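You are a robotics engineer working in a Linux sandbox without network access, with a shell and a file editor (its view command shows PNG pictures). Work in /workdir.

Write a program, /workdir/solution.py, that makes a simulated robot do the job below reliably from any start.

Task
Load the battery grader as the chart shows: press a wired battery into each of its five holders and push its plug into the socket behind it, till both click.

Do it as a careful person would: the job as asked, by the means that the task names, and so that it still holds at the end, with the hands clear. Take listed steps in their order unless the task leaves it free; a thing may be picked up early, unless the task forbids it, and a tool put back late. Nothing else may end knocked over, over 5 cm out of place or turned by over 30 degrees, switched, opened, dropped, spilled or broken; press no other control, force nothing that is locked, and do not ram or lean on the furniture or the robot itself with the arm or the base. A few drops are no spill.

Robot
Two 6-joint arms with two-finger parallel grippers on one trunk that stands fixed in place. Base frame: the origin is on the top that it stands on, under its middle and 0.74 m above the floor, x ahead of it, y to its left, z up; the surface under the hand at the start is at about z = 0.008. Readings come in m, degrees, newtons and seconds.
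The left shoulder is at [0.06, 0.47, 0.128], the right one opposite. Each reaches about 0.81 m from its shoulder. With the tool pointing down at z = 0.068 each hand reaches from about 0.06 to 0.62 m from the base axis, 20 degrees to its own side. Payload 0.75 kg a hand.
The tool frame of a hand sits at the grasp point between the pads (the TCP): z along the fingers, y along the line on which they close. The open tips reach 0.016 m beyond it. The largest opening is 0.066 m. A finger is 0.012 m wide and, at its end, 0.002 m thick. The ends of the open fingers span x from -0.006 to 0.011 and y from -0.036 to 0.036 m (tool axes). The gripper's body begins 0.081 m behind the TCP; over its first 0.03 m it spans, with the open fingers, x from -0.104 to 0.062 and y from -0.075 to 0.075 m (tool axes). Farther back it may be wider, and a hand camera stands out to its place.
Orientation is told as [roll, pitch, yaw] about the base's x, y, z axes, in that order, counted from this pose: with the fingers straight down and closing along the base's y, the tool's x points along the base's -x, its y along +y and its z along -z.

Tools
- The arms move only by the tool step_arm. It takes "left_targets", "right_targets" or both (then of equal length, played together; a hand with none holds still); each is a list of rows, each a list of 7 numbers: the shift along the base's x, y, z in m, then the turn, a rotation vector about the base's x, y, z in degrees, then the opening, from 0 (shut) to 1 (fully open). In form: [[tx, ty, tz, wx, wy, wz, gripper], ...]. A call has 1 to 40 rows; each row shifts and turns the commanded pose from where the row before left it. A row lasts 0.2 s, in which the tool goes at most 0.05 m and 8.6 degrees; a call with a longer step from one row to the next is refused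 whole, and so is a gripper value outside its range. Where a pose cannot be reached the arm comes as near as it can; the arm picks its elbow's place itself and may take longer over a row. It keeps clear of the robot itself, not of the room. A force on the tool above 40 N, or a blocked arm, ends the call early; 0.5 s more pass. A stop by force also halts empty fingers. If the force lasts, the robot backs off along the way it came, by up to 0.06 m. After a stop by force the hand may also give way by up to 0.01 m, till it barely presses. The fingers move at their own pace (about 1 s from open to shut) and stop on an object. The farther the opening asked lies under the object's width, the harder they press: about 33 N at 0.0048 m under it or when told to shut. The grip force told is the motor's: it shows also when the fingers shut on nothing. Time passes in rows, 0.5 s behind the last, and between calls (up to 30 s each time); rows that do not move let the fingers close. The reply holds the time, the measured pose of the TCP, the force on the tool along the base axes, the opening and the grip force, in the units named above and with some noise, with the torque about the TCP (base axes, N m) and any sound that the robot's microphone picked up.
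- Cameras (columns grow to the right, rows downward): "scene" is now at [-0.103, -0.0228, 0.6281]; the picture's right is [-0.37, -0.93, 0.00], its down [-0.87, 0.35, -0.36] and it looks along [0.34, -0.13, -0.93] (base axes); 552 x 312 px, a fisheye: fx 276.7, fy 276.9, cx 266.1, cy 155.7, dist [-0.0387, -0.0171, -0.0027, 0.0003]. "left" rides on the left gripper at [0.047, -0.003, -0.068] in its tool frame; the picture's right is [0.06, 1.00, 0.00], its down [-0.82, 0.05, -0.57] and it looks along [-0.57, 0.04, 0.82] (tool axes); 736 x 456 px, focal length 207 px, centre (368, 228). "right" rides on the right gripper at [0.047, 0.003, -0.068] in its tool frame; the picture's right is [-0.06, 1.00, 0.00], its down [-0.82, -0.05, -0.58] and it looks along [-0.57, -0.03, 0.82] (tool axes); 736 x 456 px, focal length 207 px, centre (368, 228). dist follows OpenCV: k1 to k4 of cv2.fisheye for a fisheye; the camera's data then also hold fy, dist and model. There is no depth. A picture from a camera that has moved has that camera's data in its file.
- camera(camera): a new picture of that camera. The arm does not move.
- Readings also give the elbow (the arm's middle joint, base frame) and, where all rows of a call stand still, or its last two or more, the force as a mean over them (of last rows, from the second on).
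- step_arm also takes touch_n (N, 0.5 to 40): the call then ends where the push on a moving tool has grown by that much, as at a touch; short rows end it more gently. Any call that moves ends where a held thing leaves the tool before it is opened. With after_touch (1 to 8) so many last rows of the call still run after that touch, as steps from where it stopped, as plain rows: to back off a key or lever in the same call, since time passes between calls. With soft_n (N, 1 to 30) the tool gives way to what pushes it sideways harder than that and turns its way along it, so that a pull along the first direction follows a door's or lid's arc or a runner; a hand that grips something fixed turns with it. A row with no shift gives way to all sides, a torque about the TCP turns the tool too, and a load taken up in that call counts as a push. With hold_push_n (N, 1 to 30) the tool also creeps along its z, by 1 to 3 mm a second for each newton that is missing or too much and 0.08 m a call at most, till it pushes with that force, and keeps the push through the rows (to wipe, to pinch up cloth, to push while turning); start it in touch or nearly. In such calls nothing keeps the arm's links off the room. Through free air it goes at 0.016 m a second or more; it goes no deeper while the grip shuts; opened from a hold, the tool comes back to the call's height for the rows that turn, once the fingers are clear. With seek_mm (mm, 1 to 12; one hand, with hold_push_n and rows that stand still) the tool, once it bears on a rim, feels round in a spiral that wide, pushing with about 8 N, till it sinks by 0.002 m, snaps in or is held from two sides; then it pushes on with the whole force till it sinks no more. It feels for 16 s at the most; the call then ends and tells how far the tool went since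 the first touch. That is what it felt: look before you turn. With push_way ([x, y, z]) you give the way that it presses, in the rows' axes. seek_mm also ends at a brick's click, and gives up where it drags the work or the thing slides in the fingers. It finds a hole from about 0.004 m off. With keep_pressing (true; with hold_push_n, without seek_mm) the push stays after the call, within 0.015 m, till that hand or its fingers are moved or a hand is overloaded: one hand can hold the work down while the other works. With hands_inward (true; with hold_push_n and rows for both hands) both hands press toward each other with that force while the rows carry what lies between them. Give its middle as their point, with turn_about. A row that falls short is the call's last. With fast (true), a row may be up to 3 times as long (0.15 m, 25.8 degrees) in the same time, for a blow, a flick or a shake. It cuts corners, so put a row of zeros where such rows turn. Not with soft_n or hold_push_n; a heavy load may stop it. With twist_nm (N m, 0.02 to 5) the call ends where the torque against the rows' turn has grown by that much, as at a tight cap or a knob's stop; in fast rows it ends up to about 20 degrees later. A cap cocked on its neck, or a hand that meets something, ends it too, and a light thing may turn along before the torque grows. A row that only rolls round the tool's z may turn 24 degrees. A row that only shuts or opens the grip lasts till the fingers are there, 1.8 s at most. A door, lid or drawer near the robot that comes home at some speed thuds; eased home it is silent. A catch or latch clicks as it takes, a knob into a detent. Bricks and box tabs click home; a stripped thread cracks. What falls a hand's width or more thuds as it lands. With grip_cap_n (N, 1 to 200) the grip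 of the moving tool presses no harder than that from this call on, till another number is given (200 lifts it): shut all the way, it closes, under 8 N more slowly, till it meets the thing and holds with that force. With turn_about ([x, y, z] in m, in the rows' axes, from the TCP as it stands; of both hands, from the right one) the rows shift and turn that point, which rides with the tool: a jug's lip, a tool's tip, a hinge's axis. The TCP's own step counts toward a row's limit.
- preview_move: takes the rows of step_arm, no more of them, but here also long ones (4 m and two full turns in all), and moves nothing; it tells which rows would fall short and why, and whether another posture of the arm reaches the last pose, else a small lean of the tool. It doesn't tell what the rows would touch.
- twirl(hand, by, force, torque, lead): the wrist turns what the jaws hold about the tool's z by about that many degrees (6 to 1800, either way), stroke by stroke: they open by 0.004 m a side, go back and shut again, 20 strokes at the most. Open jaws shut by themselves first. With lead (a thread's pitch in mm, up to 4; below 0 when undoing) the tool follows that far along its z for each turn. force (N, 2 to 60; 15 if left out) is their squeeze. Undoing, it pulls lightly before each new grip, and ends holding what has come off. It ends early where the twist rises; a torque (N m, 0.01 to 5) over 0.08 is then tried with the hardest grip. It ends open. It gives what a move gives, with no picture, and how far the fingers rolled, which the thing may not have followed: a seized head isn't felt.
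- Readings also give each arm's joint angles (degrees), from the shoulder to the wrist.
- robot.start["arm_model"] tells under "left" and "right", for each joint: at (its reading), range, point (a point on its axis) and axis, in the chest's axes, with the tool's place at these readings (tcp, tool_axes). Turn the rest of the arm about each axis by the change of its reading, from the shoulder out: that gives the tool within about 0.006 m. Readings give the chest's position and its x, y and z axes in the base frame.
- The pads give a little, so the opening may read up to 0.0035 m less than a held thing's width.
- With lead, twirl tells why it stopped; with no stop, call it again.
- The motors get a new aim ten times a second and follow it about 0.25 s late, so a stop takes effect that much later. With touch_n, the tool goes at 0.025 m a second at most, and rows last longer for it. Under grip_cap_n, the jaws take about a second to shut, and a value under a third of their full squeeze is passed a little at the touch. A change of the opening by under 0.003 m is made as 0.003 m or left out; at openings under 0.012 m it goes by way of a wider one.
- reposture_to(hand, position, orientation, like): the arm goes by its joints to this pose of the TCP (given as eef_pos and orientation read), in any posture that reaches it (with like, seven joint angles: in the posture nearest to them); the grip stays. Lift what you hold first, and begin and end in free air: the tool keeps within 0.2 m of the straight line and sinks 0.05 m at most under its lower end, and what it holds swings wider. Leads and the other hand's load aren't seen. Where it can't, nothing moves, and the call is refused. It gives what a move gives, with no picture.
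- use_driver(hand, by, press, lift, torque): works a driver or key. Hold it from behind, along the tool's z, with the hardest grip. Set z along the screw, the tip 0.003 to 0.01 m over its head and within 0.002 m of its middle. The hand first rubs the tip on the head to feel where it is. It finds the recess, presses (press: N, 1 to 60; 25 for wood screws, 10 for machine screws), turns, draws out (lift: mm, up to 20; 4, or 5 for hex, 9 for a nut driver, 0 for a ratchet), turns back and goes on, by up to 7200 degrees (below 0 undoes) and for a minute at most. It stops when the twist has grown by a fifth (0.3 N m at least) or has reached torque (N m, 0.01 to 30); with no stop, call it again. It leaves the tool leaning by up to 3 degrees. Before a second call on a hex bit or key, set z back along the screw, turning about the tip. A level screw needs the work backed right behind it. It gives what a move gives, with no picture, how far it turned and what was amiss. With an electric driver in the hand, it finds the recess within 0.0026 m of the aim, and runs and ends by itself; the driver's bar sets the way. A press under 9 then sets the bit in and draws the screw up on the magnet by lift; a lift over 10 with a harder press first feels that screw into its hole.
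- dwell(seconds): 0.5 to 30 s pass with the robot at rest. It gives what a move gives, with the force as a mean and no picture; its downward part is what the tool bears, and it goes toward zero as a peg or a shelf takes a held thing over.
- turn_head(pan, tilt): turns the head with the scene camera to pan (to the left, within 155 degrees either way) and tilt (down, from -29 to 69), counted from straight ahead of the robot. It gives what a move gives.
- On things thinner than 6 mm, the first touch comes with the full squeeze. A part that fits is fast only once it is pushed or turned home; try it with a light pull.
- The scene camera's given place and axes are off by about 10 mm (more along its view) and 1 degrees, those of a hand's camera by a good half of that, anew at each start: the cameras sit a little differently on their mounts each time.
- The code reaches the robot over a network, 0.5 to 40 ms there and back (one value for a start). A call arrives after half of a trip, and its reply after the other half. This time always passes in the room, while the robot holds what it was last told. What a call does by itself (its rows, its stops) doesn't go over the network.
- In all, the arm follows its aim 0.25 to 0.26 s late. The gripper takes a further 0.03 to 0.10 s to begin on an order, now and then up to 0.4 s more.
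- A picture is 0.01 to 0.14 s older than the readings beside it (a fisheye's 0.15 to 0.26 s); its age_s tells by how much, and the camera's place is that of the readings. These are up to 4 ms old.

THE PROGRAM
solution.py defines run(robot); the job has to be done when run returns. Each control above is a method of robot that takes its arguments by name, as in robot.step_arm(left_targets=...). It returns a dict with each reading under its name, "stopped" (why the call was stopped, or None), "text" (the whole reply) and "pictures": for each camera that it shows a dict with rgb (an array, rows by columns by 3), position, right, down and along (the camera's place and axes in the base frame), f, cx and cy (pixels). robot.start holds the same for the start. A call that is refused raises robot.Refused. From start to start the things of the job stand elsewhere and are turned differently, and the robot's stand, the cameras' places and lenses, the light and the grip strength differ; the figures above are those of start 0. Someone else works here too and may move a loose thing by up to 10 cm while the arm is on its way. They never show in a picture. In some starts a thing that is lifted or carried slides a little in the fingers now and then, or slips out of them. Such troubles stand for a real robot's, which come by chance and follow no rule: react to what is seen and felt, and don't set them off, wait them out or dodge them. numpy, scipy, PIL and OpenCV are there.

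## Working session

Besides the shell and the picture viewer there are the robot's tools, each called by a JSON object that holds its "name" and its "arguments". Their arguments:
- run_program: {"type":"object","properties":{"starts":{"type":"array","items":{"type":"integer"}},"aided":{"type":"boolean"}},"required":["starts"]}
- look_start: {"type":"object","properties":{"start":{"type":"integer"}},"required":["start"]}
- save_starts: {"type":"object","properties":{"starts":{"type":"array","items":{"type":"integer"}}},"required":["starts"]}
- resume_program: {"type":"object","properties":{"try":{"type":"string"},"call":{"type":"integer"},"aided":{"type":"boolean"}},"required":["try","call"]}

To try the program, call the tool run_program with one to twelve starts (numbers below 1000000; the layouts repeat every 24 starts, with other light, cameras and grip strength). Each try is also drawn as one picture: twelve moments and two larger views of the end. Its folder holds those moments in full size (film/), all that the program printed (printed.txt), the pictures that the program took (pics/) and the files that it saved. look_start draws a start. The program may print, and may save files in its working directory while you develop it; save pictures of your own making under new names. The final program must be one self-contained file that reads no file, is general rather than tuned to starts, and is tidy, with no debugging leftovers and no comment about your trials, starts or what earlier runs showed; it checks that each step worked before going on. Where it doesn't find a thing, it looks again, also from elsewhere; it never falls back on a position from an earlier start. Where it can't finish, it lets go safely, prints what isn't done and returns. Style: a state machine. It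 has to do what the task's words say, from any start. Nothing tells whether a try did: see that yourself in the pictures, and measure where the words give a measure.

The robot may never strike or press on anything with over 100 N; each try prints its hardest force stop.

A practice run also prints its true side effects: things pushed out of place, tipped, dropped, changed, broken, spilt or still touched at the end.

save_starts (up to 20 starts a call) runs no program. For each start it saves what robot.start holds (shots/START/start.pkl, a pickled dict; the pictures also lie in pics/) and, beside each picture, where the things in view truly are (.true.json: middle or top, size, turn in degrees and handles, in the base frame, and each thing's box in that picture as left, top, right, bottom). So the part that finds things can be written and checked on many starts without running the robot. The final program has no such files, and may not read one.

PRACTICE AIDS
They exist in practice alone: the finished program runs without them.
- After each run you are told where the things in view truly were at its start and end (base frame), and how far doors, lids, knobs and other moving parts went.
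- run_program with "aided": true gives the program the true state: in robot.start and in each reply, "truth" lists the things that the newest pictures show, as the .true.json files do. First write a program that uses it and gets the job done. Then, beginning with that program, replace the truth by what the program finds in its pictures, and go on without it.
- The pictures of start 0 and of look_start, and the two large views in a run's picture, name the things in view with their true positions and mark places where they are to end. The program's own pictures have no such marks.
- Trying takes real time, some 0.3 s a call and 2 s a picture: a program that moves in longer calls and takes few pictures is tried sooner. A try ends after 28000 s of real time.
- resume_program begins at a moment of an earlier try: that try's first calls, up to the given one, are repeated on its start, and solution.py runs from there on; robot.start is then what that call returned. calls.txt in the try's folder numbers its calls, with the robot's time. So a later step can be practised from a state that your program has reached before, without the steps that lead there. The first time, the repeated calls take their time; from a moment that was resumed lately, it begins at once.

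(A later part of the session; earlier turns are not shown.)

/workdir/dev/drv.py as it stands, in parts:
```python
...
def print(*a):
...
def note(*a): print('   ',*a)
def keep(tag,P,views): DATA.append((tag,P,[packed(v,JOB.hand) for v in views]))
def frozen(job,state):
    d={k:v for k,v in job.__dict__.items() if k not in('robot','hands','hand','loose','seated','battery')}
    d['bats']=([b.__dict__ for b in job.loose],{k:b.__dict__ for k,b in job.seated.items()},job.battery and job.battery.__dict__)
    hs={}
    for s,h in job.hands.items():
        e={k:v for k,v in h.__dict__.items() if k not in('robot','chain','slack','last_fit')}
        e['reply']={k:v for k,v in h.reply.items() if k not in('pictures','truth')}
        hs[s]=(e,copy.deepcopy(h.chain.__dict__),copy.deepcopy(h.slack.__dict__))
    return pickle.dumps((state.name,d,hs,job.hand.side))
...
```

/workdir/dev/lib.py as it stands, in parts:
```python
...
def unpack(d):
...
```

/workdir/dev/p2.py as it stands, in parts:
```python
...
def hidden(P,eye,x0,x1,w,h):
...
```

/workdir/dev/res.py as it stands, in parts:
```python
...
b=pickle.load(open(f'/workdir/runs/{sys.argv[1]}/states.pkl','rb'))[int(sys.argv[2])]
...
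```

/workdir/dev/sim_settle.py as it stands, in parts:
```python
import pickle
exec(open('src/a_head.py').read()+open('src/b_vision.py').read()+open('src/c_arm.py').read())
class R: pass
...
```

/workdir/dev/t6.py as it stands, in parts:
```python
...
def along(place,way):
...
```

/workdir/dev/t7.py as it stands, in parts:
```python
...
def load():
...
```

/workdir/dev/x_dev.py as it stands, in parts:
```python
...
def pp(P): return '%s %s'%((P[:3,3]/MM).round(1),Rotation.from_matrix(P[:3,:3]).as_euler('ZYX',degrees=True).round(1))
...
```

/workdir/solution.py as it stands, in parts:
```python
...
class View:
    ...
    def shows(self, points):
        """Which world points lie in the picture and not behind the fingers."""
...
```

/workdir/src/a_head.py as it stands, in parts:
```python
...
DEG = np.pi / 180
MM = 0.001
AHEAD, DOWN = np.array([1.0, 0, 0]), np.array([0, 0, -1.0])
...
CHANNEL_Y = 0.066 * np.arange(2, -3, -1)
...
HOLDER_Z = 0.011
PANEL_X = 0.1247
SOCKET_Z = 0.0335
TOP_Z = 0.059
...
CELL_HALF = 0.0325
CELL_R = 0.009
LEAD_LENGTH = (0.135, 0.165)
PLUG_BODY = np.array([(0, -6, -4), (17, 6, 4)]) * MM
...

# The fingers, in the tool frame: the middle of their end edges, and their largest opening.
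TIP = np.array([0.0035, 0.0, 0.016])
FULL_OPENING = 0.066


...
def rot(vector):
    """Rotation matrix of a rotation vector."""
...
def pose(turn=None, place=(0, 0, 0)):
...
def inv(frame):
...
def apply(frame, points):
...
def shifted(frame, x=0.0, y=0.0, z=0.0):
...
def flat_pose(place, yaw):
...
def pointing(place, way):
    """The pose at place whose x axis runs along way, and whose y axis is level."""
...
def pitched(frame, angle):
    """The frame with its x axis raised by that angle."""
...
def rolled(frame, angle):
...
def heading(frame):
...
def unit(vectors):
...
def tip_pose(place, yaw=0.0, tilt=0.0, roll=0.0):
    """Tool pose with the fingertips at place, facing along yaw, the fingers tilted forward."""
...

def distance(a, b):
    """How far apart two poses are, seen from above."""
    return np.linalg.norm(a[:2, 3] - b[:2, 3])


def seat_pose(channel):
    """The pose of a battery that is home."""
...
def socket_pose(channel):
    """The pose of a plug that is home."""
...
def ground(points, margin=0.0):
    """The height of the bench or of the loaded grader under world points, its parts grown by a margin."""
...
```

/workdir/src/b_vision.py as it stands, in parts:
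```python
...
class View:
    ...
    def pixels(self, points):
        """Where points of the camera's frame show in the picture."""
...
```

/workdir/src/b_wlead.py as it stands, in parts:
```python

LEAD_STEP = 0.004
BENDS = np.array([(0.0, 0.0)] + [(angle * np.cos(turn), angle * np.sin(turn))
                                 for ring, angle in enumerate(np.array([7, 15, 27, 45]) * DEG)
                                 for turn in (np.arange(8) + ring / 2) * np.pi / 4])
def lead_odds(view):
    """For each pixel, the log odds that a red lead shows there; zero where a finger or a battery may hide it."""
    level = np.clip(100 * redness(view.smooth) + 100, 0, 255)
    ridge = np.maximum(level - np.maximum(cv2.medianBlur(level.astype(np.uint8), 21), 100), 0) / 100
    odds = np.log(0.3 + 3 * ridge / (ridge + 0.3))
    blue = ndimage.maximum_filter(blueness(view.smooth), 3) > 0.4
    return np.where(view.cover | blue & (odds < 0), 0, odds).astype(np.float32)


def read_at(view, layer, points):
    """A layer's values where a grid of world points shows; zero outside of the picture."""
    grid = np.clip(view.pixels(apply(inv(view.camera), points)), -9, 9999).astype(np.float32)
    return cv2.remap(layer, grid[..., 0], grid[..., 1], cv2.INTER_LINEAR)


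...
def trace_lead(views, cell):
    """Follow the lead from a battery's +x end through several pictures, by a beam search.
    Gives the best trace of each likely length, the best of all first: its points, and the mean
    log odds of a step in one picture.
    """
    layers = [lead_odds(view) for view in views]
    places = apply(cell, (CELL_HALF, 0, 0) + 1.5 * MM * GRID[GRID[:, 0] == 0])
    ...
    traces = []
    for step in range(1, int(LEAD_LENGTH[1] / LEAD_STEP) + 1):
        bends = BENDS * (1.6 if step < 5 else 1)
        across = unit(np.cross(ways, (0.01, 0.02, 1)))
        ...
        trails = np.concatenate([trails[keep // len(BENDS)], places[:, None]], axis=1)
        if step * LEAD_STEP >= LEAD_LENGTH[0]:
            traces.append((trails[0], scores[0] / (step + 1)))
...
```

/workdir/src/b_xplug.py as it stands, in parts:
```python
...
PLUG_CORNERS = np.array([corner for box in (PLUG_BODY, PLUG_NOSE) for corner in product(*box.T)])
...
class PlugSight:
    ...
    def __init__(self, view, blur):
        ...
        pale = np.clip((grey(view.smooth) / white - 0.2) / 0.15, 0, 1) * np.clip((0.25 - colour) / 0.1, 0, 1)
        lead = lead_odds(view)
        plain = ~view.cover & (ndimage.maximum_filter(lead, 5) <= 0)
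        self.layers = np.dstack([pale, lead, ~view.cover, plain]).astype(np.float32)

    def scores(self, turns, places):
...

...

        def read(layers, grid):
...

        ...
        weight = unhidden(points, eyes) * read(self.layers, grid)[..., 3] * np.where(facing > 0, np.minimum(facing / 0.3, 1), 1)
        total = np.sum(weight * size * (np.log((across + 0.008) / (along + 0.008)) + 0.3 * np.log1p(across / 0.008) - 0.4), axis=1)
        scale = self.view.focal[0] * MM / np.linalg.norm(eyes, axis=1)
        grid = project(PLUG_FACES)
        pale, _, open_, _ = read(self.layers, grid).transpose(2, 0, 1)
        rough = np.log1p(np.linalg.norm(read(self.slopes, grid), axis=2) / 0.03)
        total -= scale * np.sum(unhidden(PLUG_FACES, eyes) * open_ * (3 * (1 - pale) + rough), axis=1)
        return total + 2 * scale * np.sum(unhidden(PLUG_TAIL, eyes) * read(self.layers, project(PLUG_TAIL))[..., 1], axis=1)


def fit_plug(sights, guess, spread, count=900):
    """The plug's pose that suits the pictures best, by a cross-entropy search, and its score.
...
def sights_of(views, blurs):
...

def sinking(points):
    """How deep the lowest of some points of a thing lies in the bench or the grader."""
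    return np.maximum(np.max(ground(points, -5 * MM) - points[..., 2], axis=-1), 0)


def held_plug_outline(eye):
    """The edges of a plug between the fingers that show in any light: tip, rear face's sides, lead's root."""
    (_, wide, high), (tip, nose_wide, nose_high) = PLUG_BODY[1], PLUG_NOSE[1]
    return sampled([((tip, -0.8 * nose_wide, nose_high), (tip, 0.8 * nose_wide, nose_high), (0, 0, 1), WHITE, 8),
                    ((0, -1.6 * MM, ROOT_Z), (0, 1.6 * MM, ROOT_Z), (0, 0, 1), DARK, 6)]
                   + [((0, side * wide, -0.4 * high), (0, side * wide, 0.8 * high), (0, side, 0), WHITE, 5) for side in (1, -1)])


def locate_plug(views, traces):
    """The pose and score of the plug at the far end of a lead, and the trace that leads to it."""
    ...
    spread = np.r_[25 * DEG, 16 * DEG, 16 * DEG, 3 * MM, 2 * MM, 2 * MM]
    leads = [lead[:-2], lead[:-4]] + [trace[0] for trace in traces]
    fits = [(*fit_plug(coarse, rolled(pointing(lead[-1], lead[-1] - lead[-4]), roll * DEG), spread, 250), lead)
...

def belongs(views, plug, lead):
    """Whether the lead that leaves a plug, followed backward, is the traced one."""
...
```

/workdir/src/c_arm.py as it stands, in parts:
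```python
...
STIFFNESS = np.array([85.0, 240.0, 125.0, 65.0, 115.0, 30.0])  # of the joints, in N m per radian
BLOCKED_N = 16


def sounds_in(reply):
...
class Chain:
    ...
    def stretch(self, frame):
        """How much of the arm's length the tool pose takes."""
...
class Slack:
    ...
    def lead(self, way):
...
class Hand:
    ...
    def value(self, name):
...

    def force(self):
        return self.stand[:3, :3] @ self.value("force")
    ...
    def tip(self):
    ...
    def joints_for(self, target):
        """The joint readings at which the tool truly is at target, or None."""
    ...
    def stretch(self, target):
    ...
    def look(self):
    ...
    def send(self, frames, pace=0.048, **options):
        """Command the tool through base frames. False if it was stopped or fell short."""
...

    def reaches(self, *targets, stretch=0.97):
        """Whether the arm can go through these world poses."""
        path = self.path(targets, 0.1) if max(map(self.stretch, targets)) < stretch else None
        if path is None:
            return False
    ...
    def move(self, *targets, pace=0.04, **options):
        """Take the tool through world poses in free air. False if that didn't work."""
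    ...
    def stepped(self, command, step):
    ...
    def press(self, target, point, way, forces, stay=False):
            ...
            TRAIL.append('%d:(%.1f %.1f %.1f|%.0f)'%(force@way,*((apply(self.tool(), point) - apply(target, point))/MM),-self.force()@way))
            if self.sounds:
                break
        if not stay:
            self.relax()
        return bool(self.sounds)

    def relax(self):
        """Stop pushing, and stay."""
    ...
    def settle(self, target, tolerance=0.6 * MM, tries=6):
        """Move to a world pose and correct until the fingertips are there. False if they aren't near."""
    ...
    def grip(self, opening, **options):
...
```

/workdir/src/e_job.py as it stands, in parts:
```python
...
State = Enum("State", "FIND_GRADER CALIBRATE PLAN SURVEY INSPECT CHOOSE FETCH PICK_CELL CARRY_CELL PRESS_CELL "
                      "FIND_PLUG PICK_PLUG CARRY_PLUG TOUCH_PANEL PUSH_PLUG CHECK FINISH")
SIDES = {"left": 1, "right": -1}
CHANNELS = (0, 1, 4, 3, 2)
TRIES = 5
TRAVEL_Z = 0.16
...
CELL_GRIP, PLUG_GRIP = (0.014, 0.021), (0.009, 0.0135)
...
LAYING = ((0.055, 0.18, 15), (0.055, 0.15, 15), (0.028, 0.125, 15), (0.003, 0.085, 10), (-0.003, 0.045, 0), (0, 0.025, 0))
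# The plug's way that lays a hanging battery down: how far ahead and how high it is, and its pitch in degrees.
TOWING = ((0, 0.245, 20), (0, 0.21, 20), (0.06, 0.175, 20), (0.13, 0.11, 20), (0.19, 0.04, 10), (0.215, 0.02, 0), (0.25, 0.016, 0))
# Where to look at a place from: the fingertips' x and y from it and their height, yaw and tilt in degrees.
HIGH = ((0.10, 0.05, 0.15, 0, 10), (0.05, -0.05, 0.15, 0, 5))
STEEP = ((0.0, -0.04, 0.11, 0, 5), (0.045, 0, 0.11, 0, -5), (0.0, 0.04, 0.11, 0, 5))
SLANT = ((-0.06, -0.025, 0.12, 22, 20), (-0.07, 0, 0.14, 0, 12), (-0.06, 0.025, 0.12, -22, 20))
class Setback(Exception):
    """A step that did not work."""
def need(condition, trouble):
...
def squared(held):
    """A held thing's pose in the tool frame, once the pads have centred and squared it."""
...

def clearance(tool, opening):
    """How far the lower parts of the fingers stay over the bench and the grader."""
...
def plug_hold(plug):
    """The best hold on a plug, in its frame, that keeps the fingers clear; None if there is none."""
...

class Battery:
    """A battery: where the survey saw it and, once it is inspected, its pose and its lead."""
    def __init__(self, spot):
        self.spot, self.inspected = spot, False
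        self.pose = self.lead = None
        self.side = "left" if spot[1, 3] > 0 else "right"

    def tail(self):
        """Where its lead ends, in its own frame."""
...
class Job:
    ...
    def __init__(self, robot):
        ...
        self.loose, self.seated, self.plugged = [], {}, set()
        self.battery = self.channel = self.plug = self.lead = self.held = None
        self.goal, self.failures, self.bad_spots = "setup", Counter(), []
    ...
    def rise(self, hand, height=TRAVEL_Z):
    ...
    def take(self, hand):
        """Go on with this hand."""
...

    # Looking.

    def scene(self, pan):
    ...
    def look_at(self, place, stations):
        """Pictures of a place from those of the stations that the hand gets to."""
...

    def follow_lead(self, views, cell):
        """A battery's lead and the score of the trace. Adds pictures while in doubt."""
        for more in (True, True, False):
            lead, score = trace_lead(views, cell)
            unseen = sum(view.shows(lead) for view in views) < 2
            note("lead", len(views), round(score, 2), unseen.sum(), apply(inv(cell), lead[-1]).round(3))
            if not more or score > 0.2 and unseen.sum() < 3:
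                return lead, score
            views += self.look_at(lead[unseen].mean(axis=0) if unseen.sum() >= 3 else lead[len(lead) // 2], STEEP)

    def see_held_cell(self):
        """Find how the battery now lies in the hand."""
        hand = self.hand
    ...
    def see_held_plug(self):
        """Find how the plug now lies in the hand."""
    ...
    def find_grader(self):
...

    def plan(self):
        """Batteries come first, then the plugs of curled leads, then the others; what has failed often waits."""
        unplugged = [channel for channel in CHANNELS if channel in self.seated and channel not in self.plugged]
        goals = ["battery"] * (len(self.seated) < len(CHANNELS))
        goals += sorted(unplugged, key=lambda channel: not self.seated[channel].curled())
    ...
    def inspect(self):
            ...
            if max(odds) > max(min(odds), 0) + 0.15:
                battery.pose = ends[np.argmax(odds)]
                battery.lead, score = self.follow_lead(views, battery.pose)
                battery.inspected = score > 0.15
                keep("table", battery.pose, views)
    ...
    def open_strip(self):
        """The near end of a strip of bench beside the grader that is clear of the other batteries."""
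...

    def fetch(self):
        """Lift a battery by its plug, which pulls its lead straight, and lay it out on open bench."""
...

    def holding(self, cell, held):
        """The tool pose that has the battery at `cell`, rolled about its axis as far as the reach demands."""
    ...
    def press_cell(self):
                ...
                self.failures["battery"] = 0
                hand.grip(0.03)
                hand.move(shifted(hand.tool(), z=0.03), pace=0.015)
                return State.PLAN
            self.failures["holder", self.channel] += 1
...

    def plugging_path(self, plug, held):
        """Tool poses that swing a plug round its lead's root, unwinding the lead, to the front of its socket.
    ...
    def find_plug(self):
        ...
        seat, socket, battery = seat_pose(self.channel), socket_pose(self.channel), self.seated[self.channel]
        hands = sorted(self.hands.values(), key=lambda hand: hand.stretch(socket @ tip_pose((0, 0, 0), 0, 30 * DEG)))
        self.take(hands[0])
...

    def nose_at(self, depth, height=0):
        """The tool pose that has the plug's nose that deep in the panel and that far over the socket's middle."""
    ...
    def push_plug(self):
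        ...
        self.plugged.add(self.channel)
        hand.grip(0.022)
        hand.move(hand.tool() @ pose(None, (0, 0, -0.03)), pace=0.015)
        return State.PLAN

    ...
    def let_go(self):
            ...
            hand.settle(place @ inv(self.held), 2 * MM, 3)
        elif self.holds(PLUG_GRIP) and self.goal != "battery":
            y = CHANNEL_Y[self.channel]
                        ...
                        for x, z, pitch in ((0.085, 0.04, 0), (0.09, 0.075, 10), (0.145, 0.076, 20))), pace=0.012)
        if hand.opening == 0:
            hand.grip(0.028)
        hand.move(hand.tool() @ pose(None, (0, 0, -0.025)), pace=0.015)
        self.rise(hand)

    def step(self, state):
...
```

View /tmp/m.png

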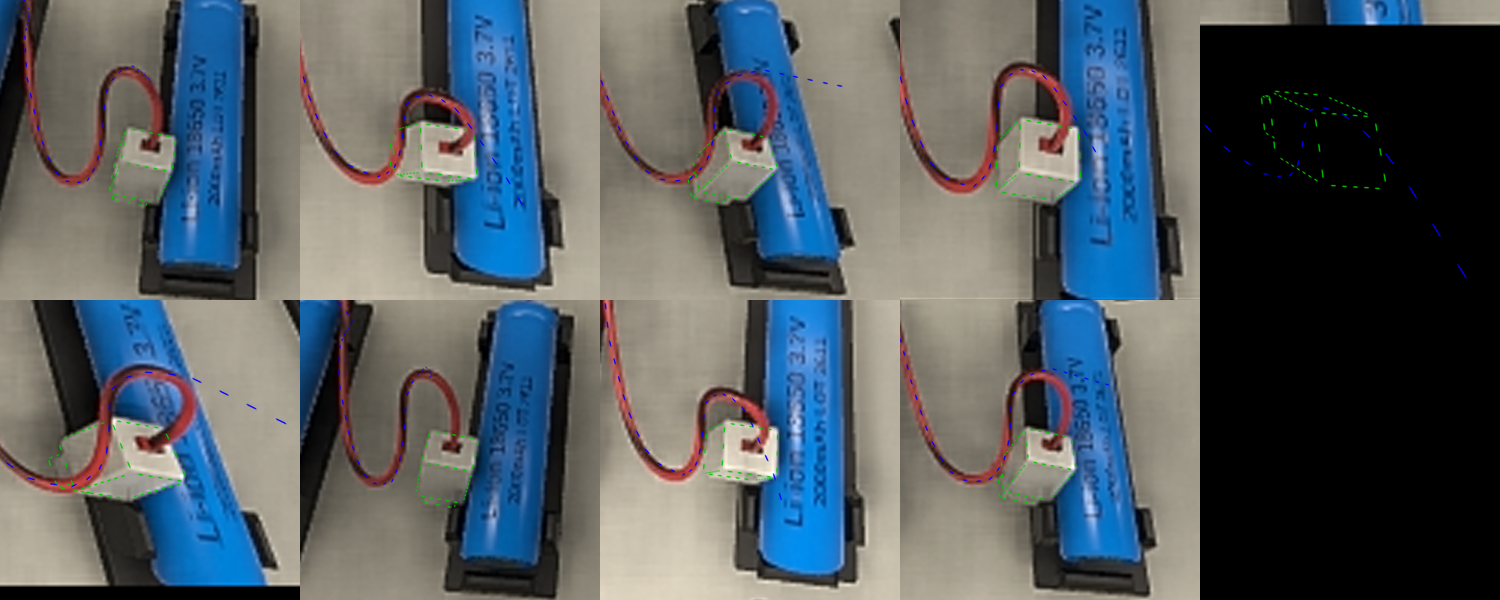

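```bash
cd /workdir; python3 - <<'EOF'
p='src/b_wlead.py'; s=open(p).read()
s=s.replace("np.array([7, 15, 27, 45])","np.array([7, 15, 27, 43, 62])")
s=s.replace('''    """For each pixel, the log odds that a red lead shows there; zero where a finger or a battery may hide it."""''',
'''    """For each pixel, the log odds that a red lead runs there, high up and low down; zero where it may be hidden."""''')
s=s.replace('''    return np.where(view.cover | blue & (odds < 0), 0, odds).astype(np.float32)
''','''    return np.dstack([np.where(hidden, 0, odds) for hidden in (view.cover, view.cover | blue & (odds < 0))]).astype(np.float32)
''')
s=s.replace('''def read_at(view, layer, points):
    """A layer's values where a grid of world points shows; zero outside of the picture."""
    grid = np.clip(view.pixels(apply(inv(view.camera), points)), -9, 9999).astype(np.float32)
    return cv2.remap(layer, grid[..., 0], grid[..., 1], cv2.INTER_LINEAR)
''','''def read_at(view, odds, points):
    """The log odds of a lead at a grid of world points; zero outside of the picture."""
    grid = np.clip(view.pixels(apply(inv(view.camera), points)), -9, 9999).astype(np.float32)
    high, low = cv2.remap(odds, grid[..., 0], grid[..., 1], cv2.INTER_LINEAR).transpose(2, 0, 1)
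    return np.where(points[..., 2] > HOLDER_Z + 2 * CELL_R, high, low)
''')
s=s.replace("bends = BENDS * (1.6 if step < 5 else 1)","bends = BENDS * (1.4 if step < 5 else 1)")
open(p,'w').write(s)
p='src/b_xplug.py'; s=open(p).read()
s=s.replace("lead = lead_odds(view)\n","lead = lead_odds(view)[..., 1]\n")
s=s.replace('''        total = np.sum(weight * size * (np.log((across + 0.008) / (along + 0.008)) + 0.3 * np.log1p(across / 0.008) - 0.4), axis=1)
        scale = self.view.focal[0] * MM / np.linalg.norm(eyes, axis=1)
''','''        total = np.sum(weight * size * (np.log((across + 0.008) / (along + 0.008)) + 0.3 * np.log1p(across / 0.008) - 0.4), axis=1)
        total *= np.maximum(places[:, 2], 0.05) / (self.view.focal[0] * MM)
''').replace("total -= scale * np.sum(","total -= np.sum(").replace("total + 2 * scale * np.sum(","total + 2 * np.sum(")
s=s.replace("leads = [lead[:-2], lead[:-4]] + [trace[0] for trace in traces]","leads = [lead[:-2], lead[:-4]] + [trace[0] for trace in traces[:5]]")
open(p,'w').write(s)
EOF
(python3 dev/t11.py 0 15 24 29 30 33 36 42 43 49 50 53 44 45 57 65 80 54 74 68 > /tmp/o1.txt; cat /tmp/o1.txt)
```

```text
0 4 9 lead 0.33 len 38 [ -75.9 -144.9    6.6] [-148.5    8.8   -9.3] 241 back 0.43 gap 3.8 max 13.1 t 0.9 4.6
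15 4 12 lead 0.52 len 36 [   6.9 -258.8    6. ] [-30.1  -1.5  18.3] 224 back 0.55 gap 1.9 max 2.4 t 1.1 5.0
24 4 3 lead 0.42 len 36 [-68.1 -86.6   3.8] [-173.7   -1.6    2.3] 220 back 0.42 gap 1.5 max 3.1 t 0.5 4.7
29 4 6 lead 0.38 len 37 [ 99.4 -43.3  32.3] [133.4  70.2  40.9] 68 back 0.52 gap 1.7 max 3.4 t 0.7 5.3
30 4 12 lead 0.41 len 36 [ 98.8 -43.6  33.7] [131.3  71.4  37.9] 69 back 0.51 gap 1.0 max 2.0 t 1.3 5.1
33 3 3 lead 0.40 len 35 [127.3 -57.1  64.5] [-17.  -57.8  -4.9] 121 back 0.39 gap 10.8 max 24.3 t 0.4 5.2
36 4 12 lead 0.38 len 37 [ 99.4 -43.2  32.6] [134.2  71.8  40. ] 76 back 0.50 gap 1.5 max 3.6 t 1.3 5.2
42 0 12 lead 0.30 len 42 [-12.3  79.   36. ] [137.8  70.7 -37.9] 116 back 0.43 gap 1.7 max 4.6 t 1.3 4.9
43 0 12 lead 0.29 len 40 [-12.3  78.8  35.9] [137.   71.2 -40.7] 116 back 0.46 gap 1.3 max 5.5 t 1.2 5.2
49 0 9 lead 0.31 len 41 [-12.5  79.4  36.4] [139.2  73.3 -38.5] 113 back 0.44 gap 1.2 max 3.5 t 1.0 5.2
50 0 9 lead 0.30 len 40 [-12.2  79.3  35.9] [142.4  74.3 -32.8] 109 back 0.43 gap 2.3 max 7.9 t 1.0 5.3
53 0 12 lead 0.29 len 42 [-12.4  79.3  36.3] [139.8  72.9 -37.1] 125 back 0.44 gap 1.6 max 4.5 t 1.3 5.1
44 1 3 lead 0.55 len 42 [ 93.5 134.6  12.1] [33.4 -0.6 -7.2] 129 back 0.30 gap 13.6 max 48.5 t 0.4 5.2
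45 1 3 lead 0.57 len 36 [ 89.5 137.6  11.3] [39.6  0.4  0.2] 144 back 0.61 gap 2.1 max 3.0 t 0.4 5.2
57 1 3 lead 0.20 len 36 [110.8 106.7  14.4] [ 62.1  -0.5 -55.7] 20 back -0.23 gap 42.3 max 77.2 t 0.4 5.2
65 1 9 lead 0.21 len 36 [111.  107.7  11.6] [ 62.2 -12.1  -2.2] 132 back -0.47 gap 36.1 max 83.6 t 1.0 5.0
80 0 12 lead 0.49 len 39 [131.  146.6  75.3] [ -8.2  35.6 -12.6] 100 back 0.45 gap 1.5 max 2.5 t 1.3 5.0
54 1 3 lead 0.54 len 35 [123.6  81.2  56.8] [-12.2 -37.1   2.6] 116 back 0.56 gap 2.6 max 11.5 t 0.5 4.8
74 0 6 lead 0.56 len 35 [137.9 158.3  77.2] [ 28.3 -38.4 -62.5] 167 back 0.57 gap 1.7 max 4.5 t 0.6 4.7
68 1 9 lead 0.20 len 35 [108.  111.8  11.4] [64.4 -0.3 -8.7] 135 back 0.18 gap 2.8 max 5.7 t 0.9 4.8
```

```bash
cd /workdir; grep -A7 '^FETCH [0-9]' runs/042_start12/log.txt | cut -c1-200; cat > /tmp/w.py <<'EOF'
exec(open('/workdir/dev/t10.py').read())
out=[]
for run in ('042_start13','042_start14','042_start21'):
    for tag,P,vs in pickle.load(open(f'/workdir/runs/{run}/data.pkl','rb')):
        if tag=='pregrasp':
            Q,s=fit_plug(sights_of([unpack(vs[0])],(2,1.3,0.8)),P,np.r_[5*DEG,4*DEG,4*DEG,1.5*MM,1.5*MM,1.5*MM],500); out.append((vs[0]['n'],round(s)))
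    print(run,out); out=[]
EOF
python3 /tmp/w.py
```

```text
FETCH 184 left 0
    pregrasp [-23.1 429.6   4.4] [21.7  1.2  4.7] 98 [ 4.   0.  14.1] [180.  30. 180.]
    pregrasp [-25.1 428.2   5.3] [22.8  2.2  5.3] 67 [ 4.   0.  14.1] [180.  30. 180.]
SURVEY 206 left 0
INSPECT 210 left 0
    cell [ -5.1 254.7   7. ] [-1.9  0.3  0. ] [ 0.65 -0.84]
    lead 5 0.53 0 [ 0.167  0.015 -0.003]
CHOOSE 225 left 0
--
FETCH 297 right 4
    pregrasp [  17.6 -231.1    2.6] [25.9 -3.4 -4.9] 68 [ 4.  -3.2 12.3] [173.2  29.3 166.2]
    pregrasp [  16.7 -231.3    3.1] [ 25.6 -10.   -4.8] 67 [ 4.   0.  14.1] [180.  30. 180.]
FETCH: the battery is caught
    right tip [ 160.9 -265.6    2.5] rot [ -0.9 -27.   -0.7] F [-12.5  -1.4  12.8] w 0.0108 g 32.6 n 321
PLAN 325 right 4
SURVEY 325 right 4
INSPECT 328 right 4
042_start13 [(524, -5), (566, -6), (582, 40), (587, -3), (602, 6), (617, 60), (621, 50), (685, 58), (690, 71), (746, 65), (751, 47), (915, 27), (930, 41), (934, 24), (984, -5)]
042_start14 [(398, 24), (400, 16), (424, 36), (427, 2), (445, 25), (447, 3), (484, 17), (486, 28), (505, 44), (510, 47), (598, 35), (601, 26), (663, 36), (668, 42), (723, 57), (726, 36), (781, 23), (784, 20), (805, 40), (808, 22), (893, 33), (898, 21)]
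042_start21 [(259, 49), (262, 39), (419, 40), (424, 32), (442, 24), (446, 33), (521, 47), (524, 53), (584, 54), (589, 45), (644, 49), (649, 42), (820, -8)]
```

```bash
cd /workdir; python3 - <<'EOF'
p='src/a_head.py'; s=open(p).read()
s=s.replace('''# The fingers, in the tool frame: the middle of their end edges, and their largest opening.
TIP = np.array([0.0035, 0.0, 0.016])
FULL_OPENING = 0.066
''','''# The gripper, in the tool frame: the middle of the fingers' end edges, their largest opening,
# sections through a finger (z, least and greatest x, thickness), and corners of the body.
TIP = np.array([0.0035, 0.0, 0.016])
FULL_OPENING = 0.066
FINGER_SECTIONS = np.array([(16, -1.4, 8.5, 2), (-50, -27, 27, 29), (-81, -20, 20, 28)]) * MM
BODY_CORNERS = np.array([(30, 80, -78), (-30, 80, -78), (30, 80, -110), (62, 15, -58), (-104, 25, -85), (-104, 25, -130)]) * MM
''')
s=s.replace("LEAD_LENGTH = (0.135, 0.165)","LEAD_LENGTH = 0.144")
s=s.replace('''def distance(a, b):''','''def tool_angles(tool):
    """Yaw, tilt and roll of a tool pose, as tip_pose takes them."""
    yaw, roll, pitch = Rotation.from_matrix(tool[:3, :3] * (-1, 1, -1)).as_euler("ZXY")
    return np.array([yaw, -pitch, roll])


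def drawn_back(tool, gap):
    return tool @ pose(None, (0, 0, -gap))


def distance(a, b):''')
s+='''

def sinking(points):
    """How deep the lowest of some points of a thing lies in the bench or the grader."""
    return np.maximum(np.max(ground(points, -5 * MM) - points[..., 2], axis=-1), 0)


def is_clear(tool, opening):
    """Whether the gripper keeps off the bench and the grader."""
    rings = np.array([[(x, opening / 2 + y, z) for x in (low, high) for y in (0, thick)] for z, low, high, thick in FINGER_SECTIONS])
    half = np.vstack([*np.linspace(rings[0], rings[1], 20), rings[2], BODY_CORNERS])
    points = apply(tool, np.vstack([half, half * (1, -1, 1)]))
    return bool(np.all(points[:, 2] > ground(points, 2.5 * MM) - 0.6 * MM))
'''
open(p,'w').write(s)
p='src/b_wlead.py'; s=open(p).read()
s=s.replace("int(LEAD_LENGTH[1] / LEAD_STEP) + 1)","LEAD_STEPS + 6)").replace("step * LEAD_STEP >= LEAD_LENGTH[0]","step >= LEAD_STEPS - 2").replace("LEAD_STEP = 0.004\n","LEAD_STEPS = 36\nLEAD_STEP = LEAD_LENGTH / LEAD_STEPS\n")
s+='''

def lone_pieces(views, lead):
    """The pieces of a lead that have no other lead close beside them, from its far end back: (length up to it, pose)."""
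    layers = [lead_odds(view) for view in views]
    beside = MM * np.array([[(x, side * y, z) for x in (-4, 0, 4)] for side in (1, -1) for y in (6, 7.5, 9, 10.5) for z in (-5, -2.5, 0)])
    pieces = []
    for index in range(len(lead) - 5, 8, -2):
        piece = pointing(lead[index], lead[index + 2] - lead[index - 2])
        odds = np.mean([read_at(view, layer, apply(piece, beside)) for view, layer in zip(views, layers)], axis=0)
        if odds.mean(axis=1).max() < 0:
            pieces.append((index * LEAD_LENGTH / max(len(lead) - 1, LEAD_STEPS), piece))
    return pieces
'''
open(p,'w').write(s)
p='src/b_xplug.py'; s=open(p).read()
s=s[:s.index('def sinking')]+s[s.index('def held_plug_outline'):]
open(p,'w').write(s)

p='src/c_arm.py'; s=open(p).read()
s=s.replace('''    def reaches(self, *targets, stretch=0.97):
        """Whether the arm can go through these world poses."""
        path = self.path(targets, 0.1) if max(map(self.stretch, targets)) < stretch else None
''','''    def can_link(self, targets):
        """Whether the joints lead through these world poses without a flip."""
        last = None
        for target in targets:
            joints = self.joints_for(target) if self.stretch(target) < 0.965 else None
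            if joints is None or joints[4] < 15 * DEG or last is not None and np.abs(joints - last).max() > 150 * DEG:
                return False
            last = joints
        return True

    def reaches(self, *targets):
        """Whether the arm can go through these world poses from where it is."""
        path = self.path(targets, 0.1) if max(map(self.stretch, targets)) < 0.97 else None
''')
s=s.replace('''            if self.sounds:
                break
        if not stay:
            self.relax()
        return bool(self.sounds)
''','''            if self.heard(CLICK):
                break
        if not stay:
            self.relax()
        return self.heard(CLICK)
''').replace('''    def force(self):''','''    def heard(self, words):
        return any(word in sound for sound in self.sounds for word in words)

    def force(self):''').replace("BLOCKED_N = 16\n",'BLOCKED_N = 16\nCLICK = ("snap", "click")\n')
open(p,'w').write(s)

p='src/e_job.py'; s=open(p).read()
s=s.replace('"FIND_PLUG PICK_PLUG','"FIND_PLUG RELAY PICK_PLUG')
s=s.replace('''# The plug's way that lays a hanging battery down: how far ahead and how high it is, and its pitch in degrees.
TOWING = ((0, 0.245, 20), (0, 0.21, 20), (0.06, 0.175, 20), (0.13, 0.11, 20), (0.19, 0.04, 10), (0.215, 0.02, 0), (0.25, 0.016, 0))
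''','''# The fingertips' way that lays down a battery which hangs by its lead: how far ahead and how high they are.
TOWING = ((0, 0.235), (0, 0.2), (0.06, 0.165), (0.125, 0.1), (0.18, 0.04), (0.205, 0.025), (0.24, 0.022))
''')
a=s.index('def clearance'); b=s.index('class Battery')
s=s[:a]+'''def plug_hold(plug, angles):
    """The deepest hold on a plug, in its frame, that keeps the gripper clear; None if there is none."""
    plug = shifted(plug, z=sinking(apply(plug, PLUG_CORNERS)))
    holds = (tip_pose((x * MM, 0, z * MM), *angles) for z, x in product((-4.5, -3, -1.5, 0), (9, 7)))
    return next((hold for hold in holds if is_clear(plug @ hold, 0.021) and is_clear(drawn_back(plug @ hold, 0.02), 0.03)), None)


def plug_grasps(plug):
    """The ways to take a plug so that it can be pushed home, the best first: its pose, either side up, and the tool's angles on it."""
    ways = []
    for face, *angles in product((plug, rolled(plug, np.pi)), (0, 15, -15, 28, -28), (30, 38, 22, 47), (0, 12, -12, 24, -24)):
        lean = np.arccos(-(face @ tip_pose((0, 0, 0), *np.multiply(angles, DEG)))[2, 2]) / DEG
        hold = plug_hold(face, np.multiply(angles, DEG)) if lean < 72 else None
        if hold is not None:
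            cost = np.abs(np.subtract(angles, (0, 30, 0))) @ (0.12, 0.1, 0.17) + max(lean - 55, 0) / 5 + apply(hold, TIP)[2] / MM
            ways.append((cost, face, np.multiply(angles, DEG)))
    return [way[1:] for way in sorted(ways, key=lambda way: way[0])]


def pinches(piece, twist):
    """The tool poses that pinch a piece of lead and keep the gripper clear, the best first."""
    place = piece[:3, 3] + (0, 0, sinking(piece[None, :3, 3] - (0, 0, 1.5 * MM)))
    pitch = np.clip(np.arcsin(piece[2, 0]), -15 * DEG, 40 * DEG)
    for tilt, roll in product((pitch, pitch + 20 * DEG, 0), (twist, 0, 25 * DEG, -25 * DEG)):
        tools = (drawn_back(tip_pose(place, heading(piece), tilt, roll), -depth * MM) for depth in (5, 3, 1.3))
        tool = next((tool for tool in tools if is_clear(tool, 0.014) and is_clear(drawn_back(tool, 0.02), 0.02)), None)
        if tool is not None:
            yield tool


'''+s[b:]
s=s.replace("        self.pose = self.lead = None\n        self.side","        self.pose = self.lead = self.views = None\n        self.side")
s=s.replace("self.battery = self.channel = self.plug = self.lead = self.held = None","self.battery = self.channel = self.plug = self.angles = self.lead = self.views = self.held = None")
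a=s.index('    def follow_lead'); b=s.index('    def see_held_cell')
s=s[:a]+'''    def follow_lead(self, views, cell):
        """The traces of a battery's lead. Adds pictures while in doubt."""
        for index in (4, 18, None):
            traces = trace_lead(views, cell)
            lead, score = traces[0]
            unseen = sum(view.shows(lead) for view in views) < 2
            note("lead", len(views), round(score, 2), unseen.sum(), apply(inv(cell), lead[-1]).round(3))
            if index is None or score > 0.2 and unseen.sum() < 3:
                return traces
            views += self.look_at(lead[unseen].mean(axis=0) if unseen.sum() >= 3 and score > 0 else lead[index], STEEP)

'''+s[b:]
s=s.replace('''                battery.pose = ends[np.argmax(odds)]
                battery.lead, score = self.follow_lead(views, battery.pose)
''','''                battery.pose, battery.views = ends[np.argmax(odds)], views
                battery.lead, score = self.follow_lead(views, battery.pose)[0]
''')
a=s.index('    def fetch'); b=s.index('    def holding')
s=s[:a]+'''    def pinch_lead(self, hands, views, lead, routes, twist=0.0):
        """Pinch a lead as near to its plug as there is room and reach, and give a route to carry it along."""
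        for (length, piece), hand in product(lone_pieces(views, lead), hands):
            for tool in pinches(piece, twist):
                route = next((route for route in routes(tool, length) if hand.can_link([tool] + route)), None)
                if route is not None and self.come_near(hand, tool, 0.02, route):
                    note("pinch", round(length, 3), pp(piece), (tool_angles(tool) / DEG).round())
                    hand.find_grader(hand.look())
                    hand.opening = 0.015
                    need(hand.settle(drawn_back(tool, 0.005), 1.5 * MM, 4), "the fingers do not get to the lead")
                    hand.send([hand.stepped(hand.command, 0.008 * tool[:3, 2])] * 2)
                    hand.grip(0)
                    keep("pinched", tool, [hand.look()])
                    return route
        raise Setback("there is no room for the fingers at the lead")

    def come_near(self, hand, tool, opening, onward):
        """Bring a hand close to a grasp, if it can reach that and go on from there."""
        self.take(hand)
        self.rise(hand, 0.13)
        before = drawn_back(tool, 0.02)
        above = shifted(before, z=max(0.03, 0.12 - apply(before, TIP)[2]))
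        hand.opening = opening
        if not hand.reaches(above, tool, *onward):
            return False
        need(hand.move(above, shifted(before, z=0.015)) and hand.move(before, pace=0.015), "the hand's way is blocked")
        return True

    def fetch(self):
        """Lift a battery by its lead, which pulls that straight, and lay it out on open bench."""
        hand, lead = self.hand, self.battery.lead
        x, y = self.open_strip()

        def routes(tool, _):
            start, angles = apply(tool, TIP), tool_angles(tool)
            for share in (1, 0.5, 0):
                yield [tip_pose((*(start + min(t, share) * (lead[0] - start))[:2], z), *(angles + t * ((0, 35 * DEG, 0) - angles)))
                       for t, z in ((0, start[2] + 0.02), (0.5, 0.11), (1, 0.16), (1, TOWING[0][1]))
                       ] + [tip_pose((x + ahead, y, z), 0, min(3 * z, 35 * DEG)) for ahead, z in TOWING]

        route = self.pinch_lead([hand], self.battery.views, lead, routes)
        need(hand.move(*route, pace=0.012), "the battery is caught")
        self.failures["battery"] += 1
        self.release(0.024)
        return State.SURVEY

'''+s[b:]
s=s.replace('''    # Looking.
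''','''    def release(self, opening):
        self.hand.grip(opening)
        self.hand.move(drawn_back(self.hand.tool(), 0.03), pace=0.015)

    # Looking.
''')
s=s.replace('''                hand.grip(0.03)
                hand.move(shifted(hand.tool(), z=0.03), pace=0.015)
''','''                self.release(0.03)
''').replace('''        hand.grip(0.022)
        hand.move(hand.tool() @ pose(None, (0, 0, -0.03)), pace=0.015)
''','''        self.release(0.022)
''')
a=s.index('    def plugging_path'); b=s.index('    def nose_at')
s=s[:a]+'''    def swing(self, tool, point, length, end):
        """Tool poses that lift a held point of the lead and swing it round the lead's root, unwinding it, to over `end`."""
        root = apply(seat_pose(self.channel), CELL_HALF * AHEAD)
        start, ways = apply(tool, point) - root, np.diff(self.lead[:int(length / LEAD_STEP):3], axis=0)
        angles, final = tool_angles(tool), tool_angles(end)
        angles[0] = np.unwrap(np.r_[0, np.arctan2(ways[:, 1], ways[:, 0]), angles[0]])[-1]
        passed = np.vstack([AHEAD, self.lead[3:int(length / LEAD_STEP)] - root, start])
        bearing = np.unwrap(np.arctan2(passed[:, 1], passed[:, 0]))[-1]
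        height = min(0.055, 0.6 * length)
        radii = np.minimum(np.linalg.norm([apply(end, point)[:2] - root[:2], start[:2]], axis=1), np.sqrt((0.85 * length) ** 2 - height ** 2))
        path = [shifted(tool, *(-0.006 * unit(start[:2])), 0.012)]
        for t in np.linspace(1, 0, int(max(abs(angles[0]), abs(bearing)) / 0.5) + 2):
            turn = tip_pose(root, *(final + t * (angles - final)))[:3, :3]
            place = root + rot((0, 0, t * bearing)) @ (np.interp(t, (0, 1), radii), 0, height)
            path.append(pose(turn, place - turn @ point))
        return path + [end]

    def plugging_path(self, plug, held):
        """Tool poses that bring a plug to the front of its socket.

        From the top of the grader it comes in a little askew, so that the lead bows away from the middle.
        """
        y, side = CHANNEL_Y[self.channel], 1 if self.channel < 3 else -1
        front = flat_pose((0.082, y, 0.04), 0)
        if distance(plug, socket_pose(self.channel)) < 0.009 and abs(plug[2, 3] - SOCKET_Z) < 0.004:
            way = [shifted(plug, x=-0.015)]
        elif plug[0, 3] > PANEL_X - 0.01 and plug[2, 3] > TOP_Z and plug[0, 0] > 0.5:
            way = [shifted(plug, -0.006, 0, 0.012)] + [pitched(flat_pose((x, y + side * 0.008, z), -side * 20 * DEG), pitch * DEG)
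                                                       for x, z, pitch in ((0.125, 0.078, 15), (0.088, 0.07, 5))]
        else:
            return self.swing(plug @ inv(held), held[:3, 3], LEAD_LENGTH, front @ inv(held))
        return [frame @ inv(held) for frame in way + [front]]

    def hands_for(self, channel):
        """Both hands, the one that is nearer to a channel's socket first."""
        tool = socket_pose(channel) @ tip_pose((0, 0, 0), 0, 30 * DEG)
        return sorted(self.hands.values(), key=lambda hand: hand.stretch(tool))

    def find_plug(self):
        """Follow a seated battery's lead to its plug."""
        self.channel = self.goal
        seat = seat_pose(self.channel)
        self.take(self.hands_for(self.channel)[0])
        curled = self.seated[self.channel].tail()[0] < 0.12
        self.views = self.look_at((0.05, seat[1, 3]), STEEP) if curled else self.look_at((0.15, seat[1, 3]), SLANT)
        need(len(self.views) > 1, "the lead cannot be looked at")
        for stations in (None, STEEP, SLANT):
            if stations:
                self.views += self.look_at(self.lead[-1], stations)
            traces = self.follow_lead(self.views, seat)
            need(traces[0][1] > 0.1, "the lead cannot be followed")
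            self.plug, score, self.lead = locate_plug(self.views, traces)
            note("plug", len(self.views), pp(self.plug), round(score))
            keep("plug", self.plug, self.views)
            if score > (75 if stations is None else 55) and belongs(self.views, self.plug, self.lead):
                return State.RELAY if self.failures[self.goal] % 3 == 2 else State.PICK_PLUG
        self.plug, self.lead = None, traces[0][0]
        return State.RELAY

    def relay(self):
        """Lay a lead whose plug cannot be taken straight ahead, up to the top of the grader, and roll the plug flat."""
        root = apply(seat_pose(self.channel), CELL_HALF * AHEAD)
        twist = 0 if self.plug is None else np.arctan(self.plug[2, 1] / (self.plug[2, 2] + 1e-9)) / 2

        def routes(tool, length):
            point = TIP - (0, 0, 0.005)
            end = tip_pose(root + 0.9 * length * unit(np.array([0.11, 0, 0.048])), 0, 20 * DEG, tool_angles(tool)[2] - 2 * twist)
            route = self.swing(tool, point, length, end)
            return [route] * all(is_clear(tool, 0.012) for tool in route[1:])

        route = self.pinch_lead(self.hands_for(self.channel), self.views, self.lead, routes, twist)
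        need(self.hand.move(*route[:-1], pace=0.012) and self.hand.move(route[-1], pace=0.008), "the lead is caught")
        self.failures[self.goal] += 1
        self.release(0.024)
        return State.FIND_PLUG if self.failures[self.goal] < TRIES else State.PLAN

    def pick_plug(self):
        for (plug, self.angles), hand in product(plug_grasps(self.plug), self.hands_for(self.channel)):
            hold = plug_hold(plug, self.angles)
            path = self.plugging_path(plug, squared(inv(hold)))
            if (hand.can_link([plug @ hold] + path + [socket_pose(self.channel) @ inv(squared(inv(hold)))])
                    and all(is_clear(tool, 0.012) for tool in path[1:]) and self.come_near(hand, plug @ hold, 0.03, path)):
                break
        else:
            return State.RELAY
        for gap in (0.008, 0):
            view = hand.look()
            hand.find_grader(view)
            seen, score = fit_plug(sights_of([view], (2, 1.3, 0.8)), plug, np.r_[[5 * DEG] * 3, [1.5 * MM] * 3])
            note("pregrasp", pp(seen), round(score), (self.angles / DEG).round(), (apply(hold, TIP) / MM).round(1))
            keep("pregrasp", seen, [view])
            need(score > 12, "the plug is no longer where it was")
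            plug, hand.opening = seen, 0.022
            deeper = plug_hold(plug, self.angles)
            hold = hold if deeper is None else deeper
            hand.settle(drawn_back(plug @ hold, gap), 1 * MM, 4)
        hand.grip(0)
        note("width", hand.value("width"))
        need(self.holds(PLUG_GRIP), "the fingers missed the plug")
        self.held = squared(inv(hand.tool()) @ plug)
        return State.CARRY_PLUG

    def carry_plug(self):
        hand = self.hand
        need(hand.move(*self.plugging_path(hand.tool() @ self.held, self.held), pace=0.012), "the way to the socket is blocked")
        self.see_held_plug()
        self.pushes = 0
        return State.TOUCH_PANEL

'''+s[b:]
s=s.replace('''        if hand.opening == 0:
            hand.grip(0.028)
        hand.move(hand.tool() @ pose(None, (0, 0, -0.025)), pace=0.015)
        self.rise(hand)
''','''        elif hand.opening == 0 and self.goal == "battery":
            hand.move(tip_pose((*hand.tip()[:2], ground(hand.tip(), 0.05) + 0.03)), pace=0.015)
        self.release(max(hand.opening, 0.028))
        self.rise(hand)
''').replace('''elif self.holds(PLUG_GRIP) and self.goal != "battery":''','''elif self.holds(PLUG_GRIP) and self.held is not None:''')
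s=s.replace('''        hands = sorted''','''        hands = sorted''').replace("TRIES = 5","TRIES = 8")
s=s.replace('''    def plan(self):
        """Batteries come first, then the plugs of curled leads, then the others; what has failed often waits."""
''','''    def plan(self):
        """Batteries come first, then the plugs of curled leads, then the others; what has failed often waits."""
        self.held = None
''')
open(p,'w').write(s)
EOF
python3 - <<'EOF'
import re
p='/workdir/dev/drv.py'; s=open(p).read()
s=s.replace("'loose','seated','battery')}","'loose','seated','battery','views')}")
s=s.replace("d['bats']=([b.__dict__ for b in job.loose],{k:b.__dict__ for k,b in job.seated.items()},job.battery and job.battery.__dict__)",
"N=lambda b:dict(b.__dict__,views=None); d['bats']=([dict(N(b),inspected=False) for b in job.loose],{k:N(b) for k,b in job.seated.items()},job.battery and N(job.battery))")
open(p,'w').write(s)
EOF
python3 dev/res.py 042_start14 385; dev/mk.sh dev/x_dev.py dev/drv.py /tmp/res.py; python3 -m pyflakes solution.py 2>/dev/null | head
```

```text
(no output)
```

{"name": "resume_program", "arguments": {"try": "042_start14", "call": 385}}

```text
start 14: the program ran to its end; ended at 926 s after 492 calls; force stops 0; side effects: none; picture: runs/045_start14/film.png
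truly, at the start (base frame, m): red battery lead middle [0.306, 0.42, 0.003]; wired battery middle [0.229, 0.389, 0.009], turned -75.0 degrees; white lead plug middle [0.36, 0.391, 0.004], turned -119.0 degrees; red battery lead middle [0.206, 0.241, 0.003]; wired battery middle [0.108, 0.261, 0.009], turned -96.0 degrees; white lead plug middle [0.286, 0.242, 0.005], turned -97.0 degrees; red battery lead middle [0.304, 0.235, 0.005]; wired battery middle [0.229, 0.239, 0.011], turned -102.0 degrees; white lead plug middle [0.36, 0.237, 0.004], turned -69.0 degrees; red battery lead middle [0.301, -0.339, 0.003]; wired battery middle [0.215, -0.288, 0.009], turned -115.0 degrees; white lead plug middle [0.377, -0.365, 0.004], turned -115.0 degrees; red battery lead middle [0.291, -0.452, 0.003]; wired battery middle [0.204, -0.503, 0.009], turned -65.0 degrees; white lead plug middle [0.366, -0.426, 0.004], turned -65.0 degrees; loading chart middle [0.601, -0.125, 0.133], turned -90.0 degrees
truly, at the end (base frame, m): red battery lead middle [0.353, 0.073, 0.02]; wired battery middle [0.28, 0.052, 0.021], turned -90.0 degrees; white lead plug middle [0.4, 0.052, 0.034], turned -90.0 degrees; red battery lead middle [0.352, -0.097, 0.02]; wired battery middle [0.28, -0.08, 0.021], turned -90.0 degrees; white lead plug middle [0.4, -0.08, 0.034], turned -91.0 degrees; red battery lead middle [0.353, -0.003, 0.021]; wired battery middle [0.281, -0.014, 0.021], turned -90.0 degrees; white lead plug middle [0.4, -0.014, 0.034], turned -90.0 degrees; red battery lead middle [0.352, -0.164, 0.022]; wired battery middle [0.281, -0.146, 0.021], turned -90.0 degrees; white lead plug middle [0.4, -0.146, 0.034], turned -90.0 degrees; red battery lead middle [0.352,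 -0.195, 0.02]; wired battery middle [0.279, -0.212, 0.022], turned -90.0 degrees; white lead plug middle [0.4, -0.212, 0.034], turned -90.0 degrees
SETBACK 496 1 CARRY_PLUG: the plug is not seen between the fingers
SETBACK 546 1 CARRY_PLUG: the plug is not seen between the fingers
seated [0, 1, 2, 3, 4] plugged {0, 1, 2, 3, 4}
```

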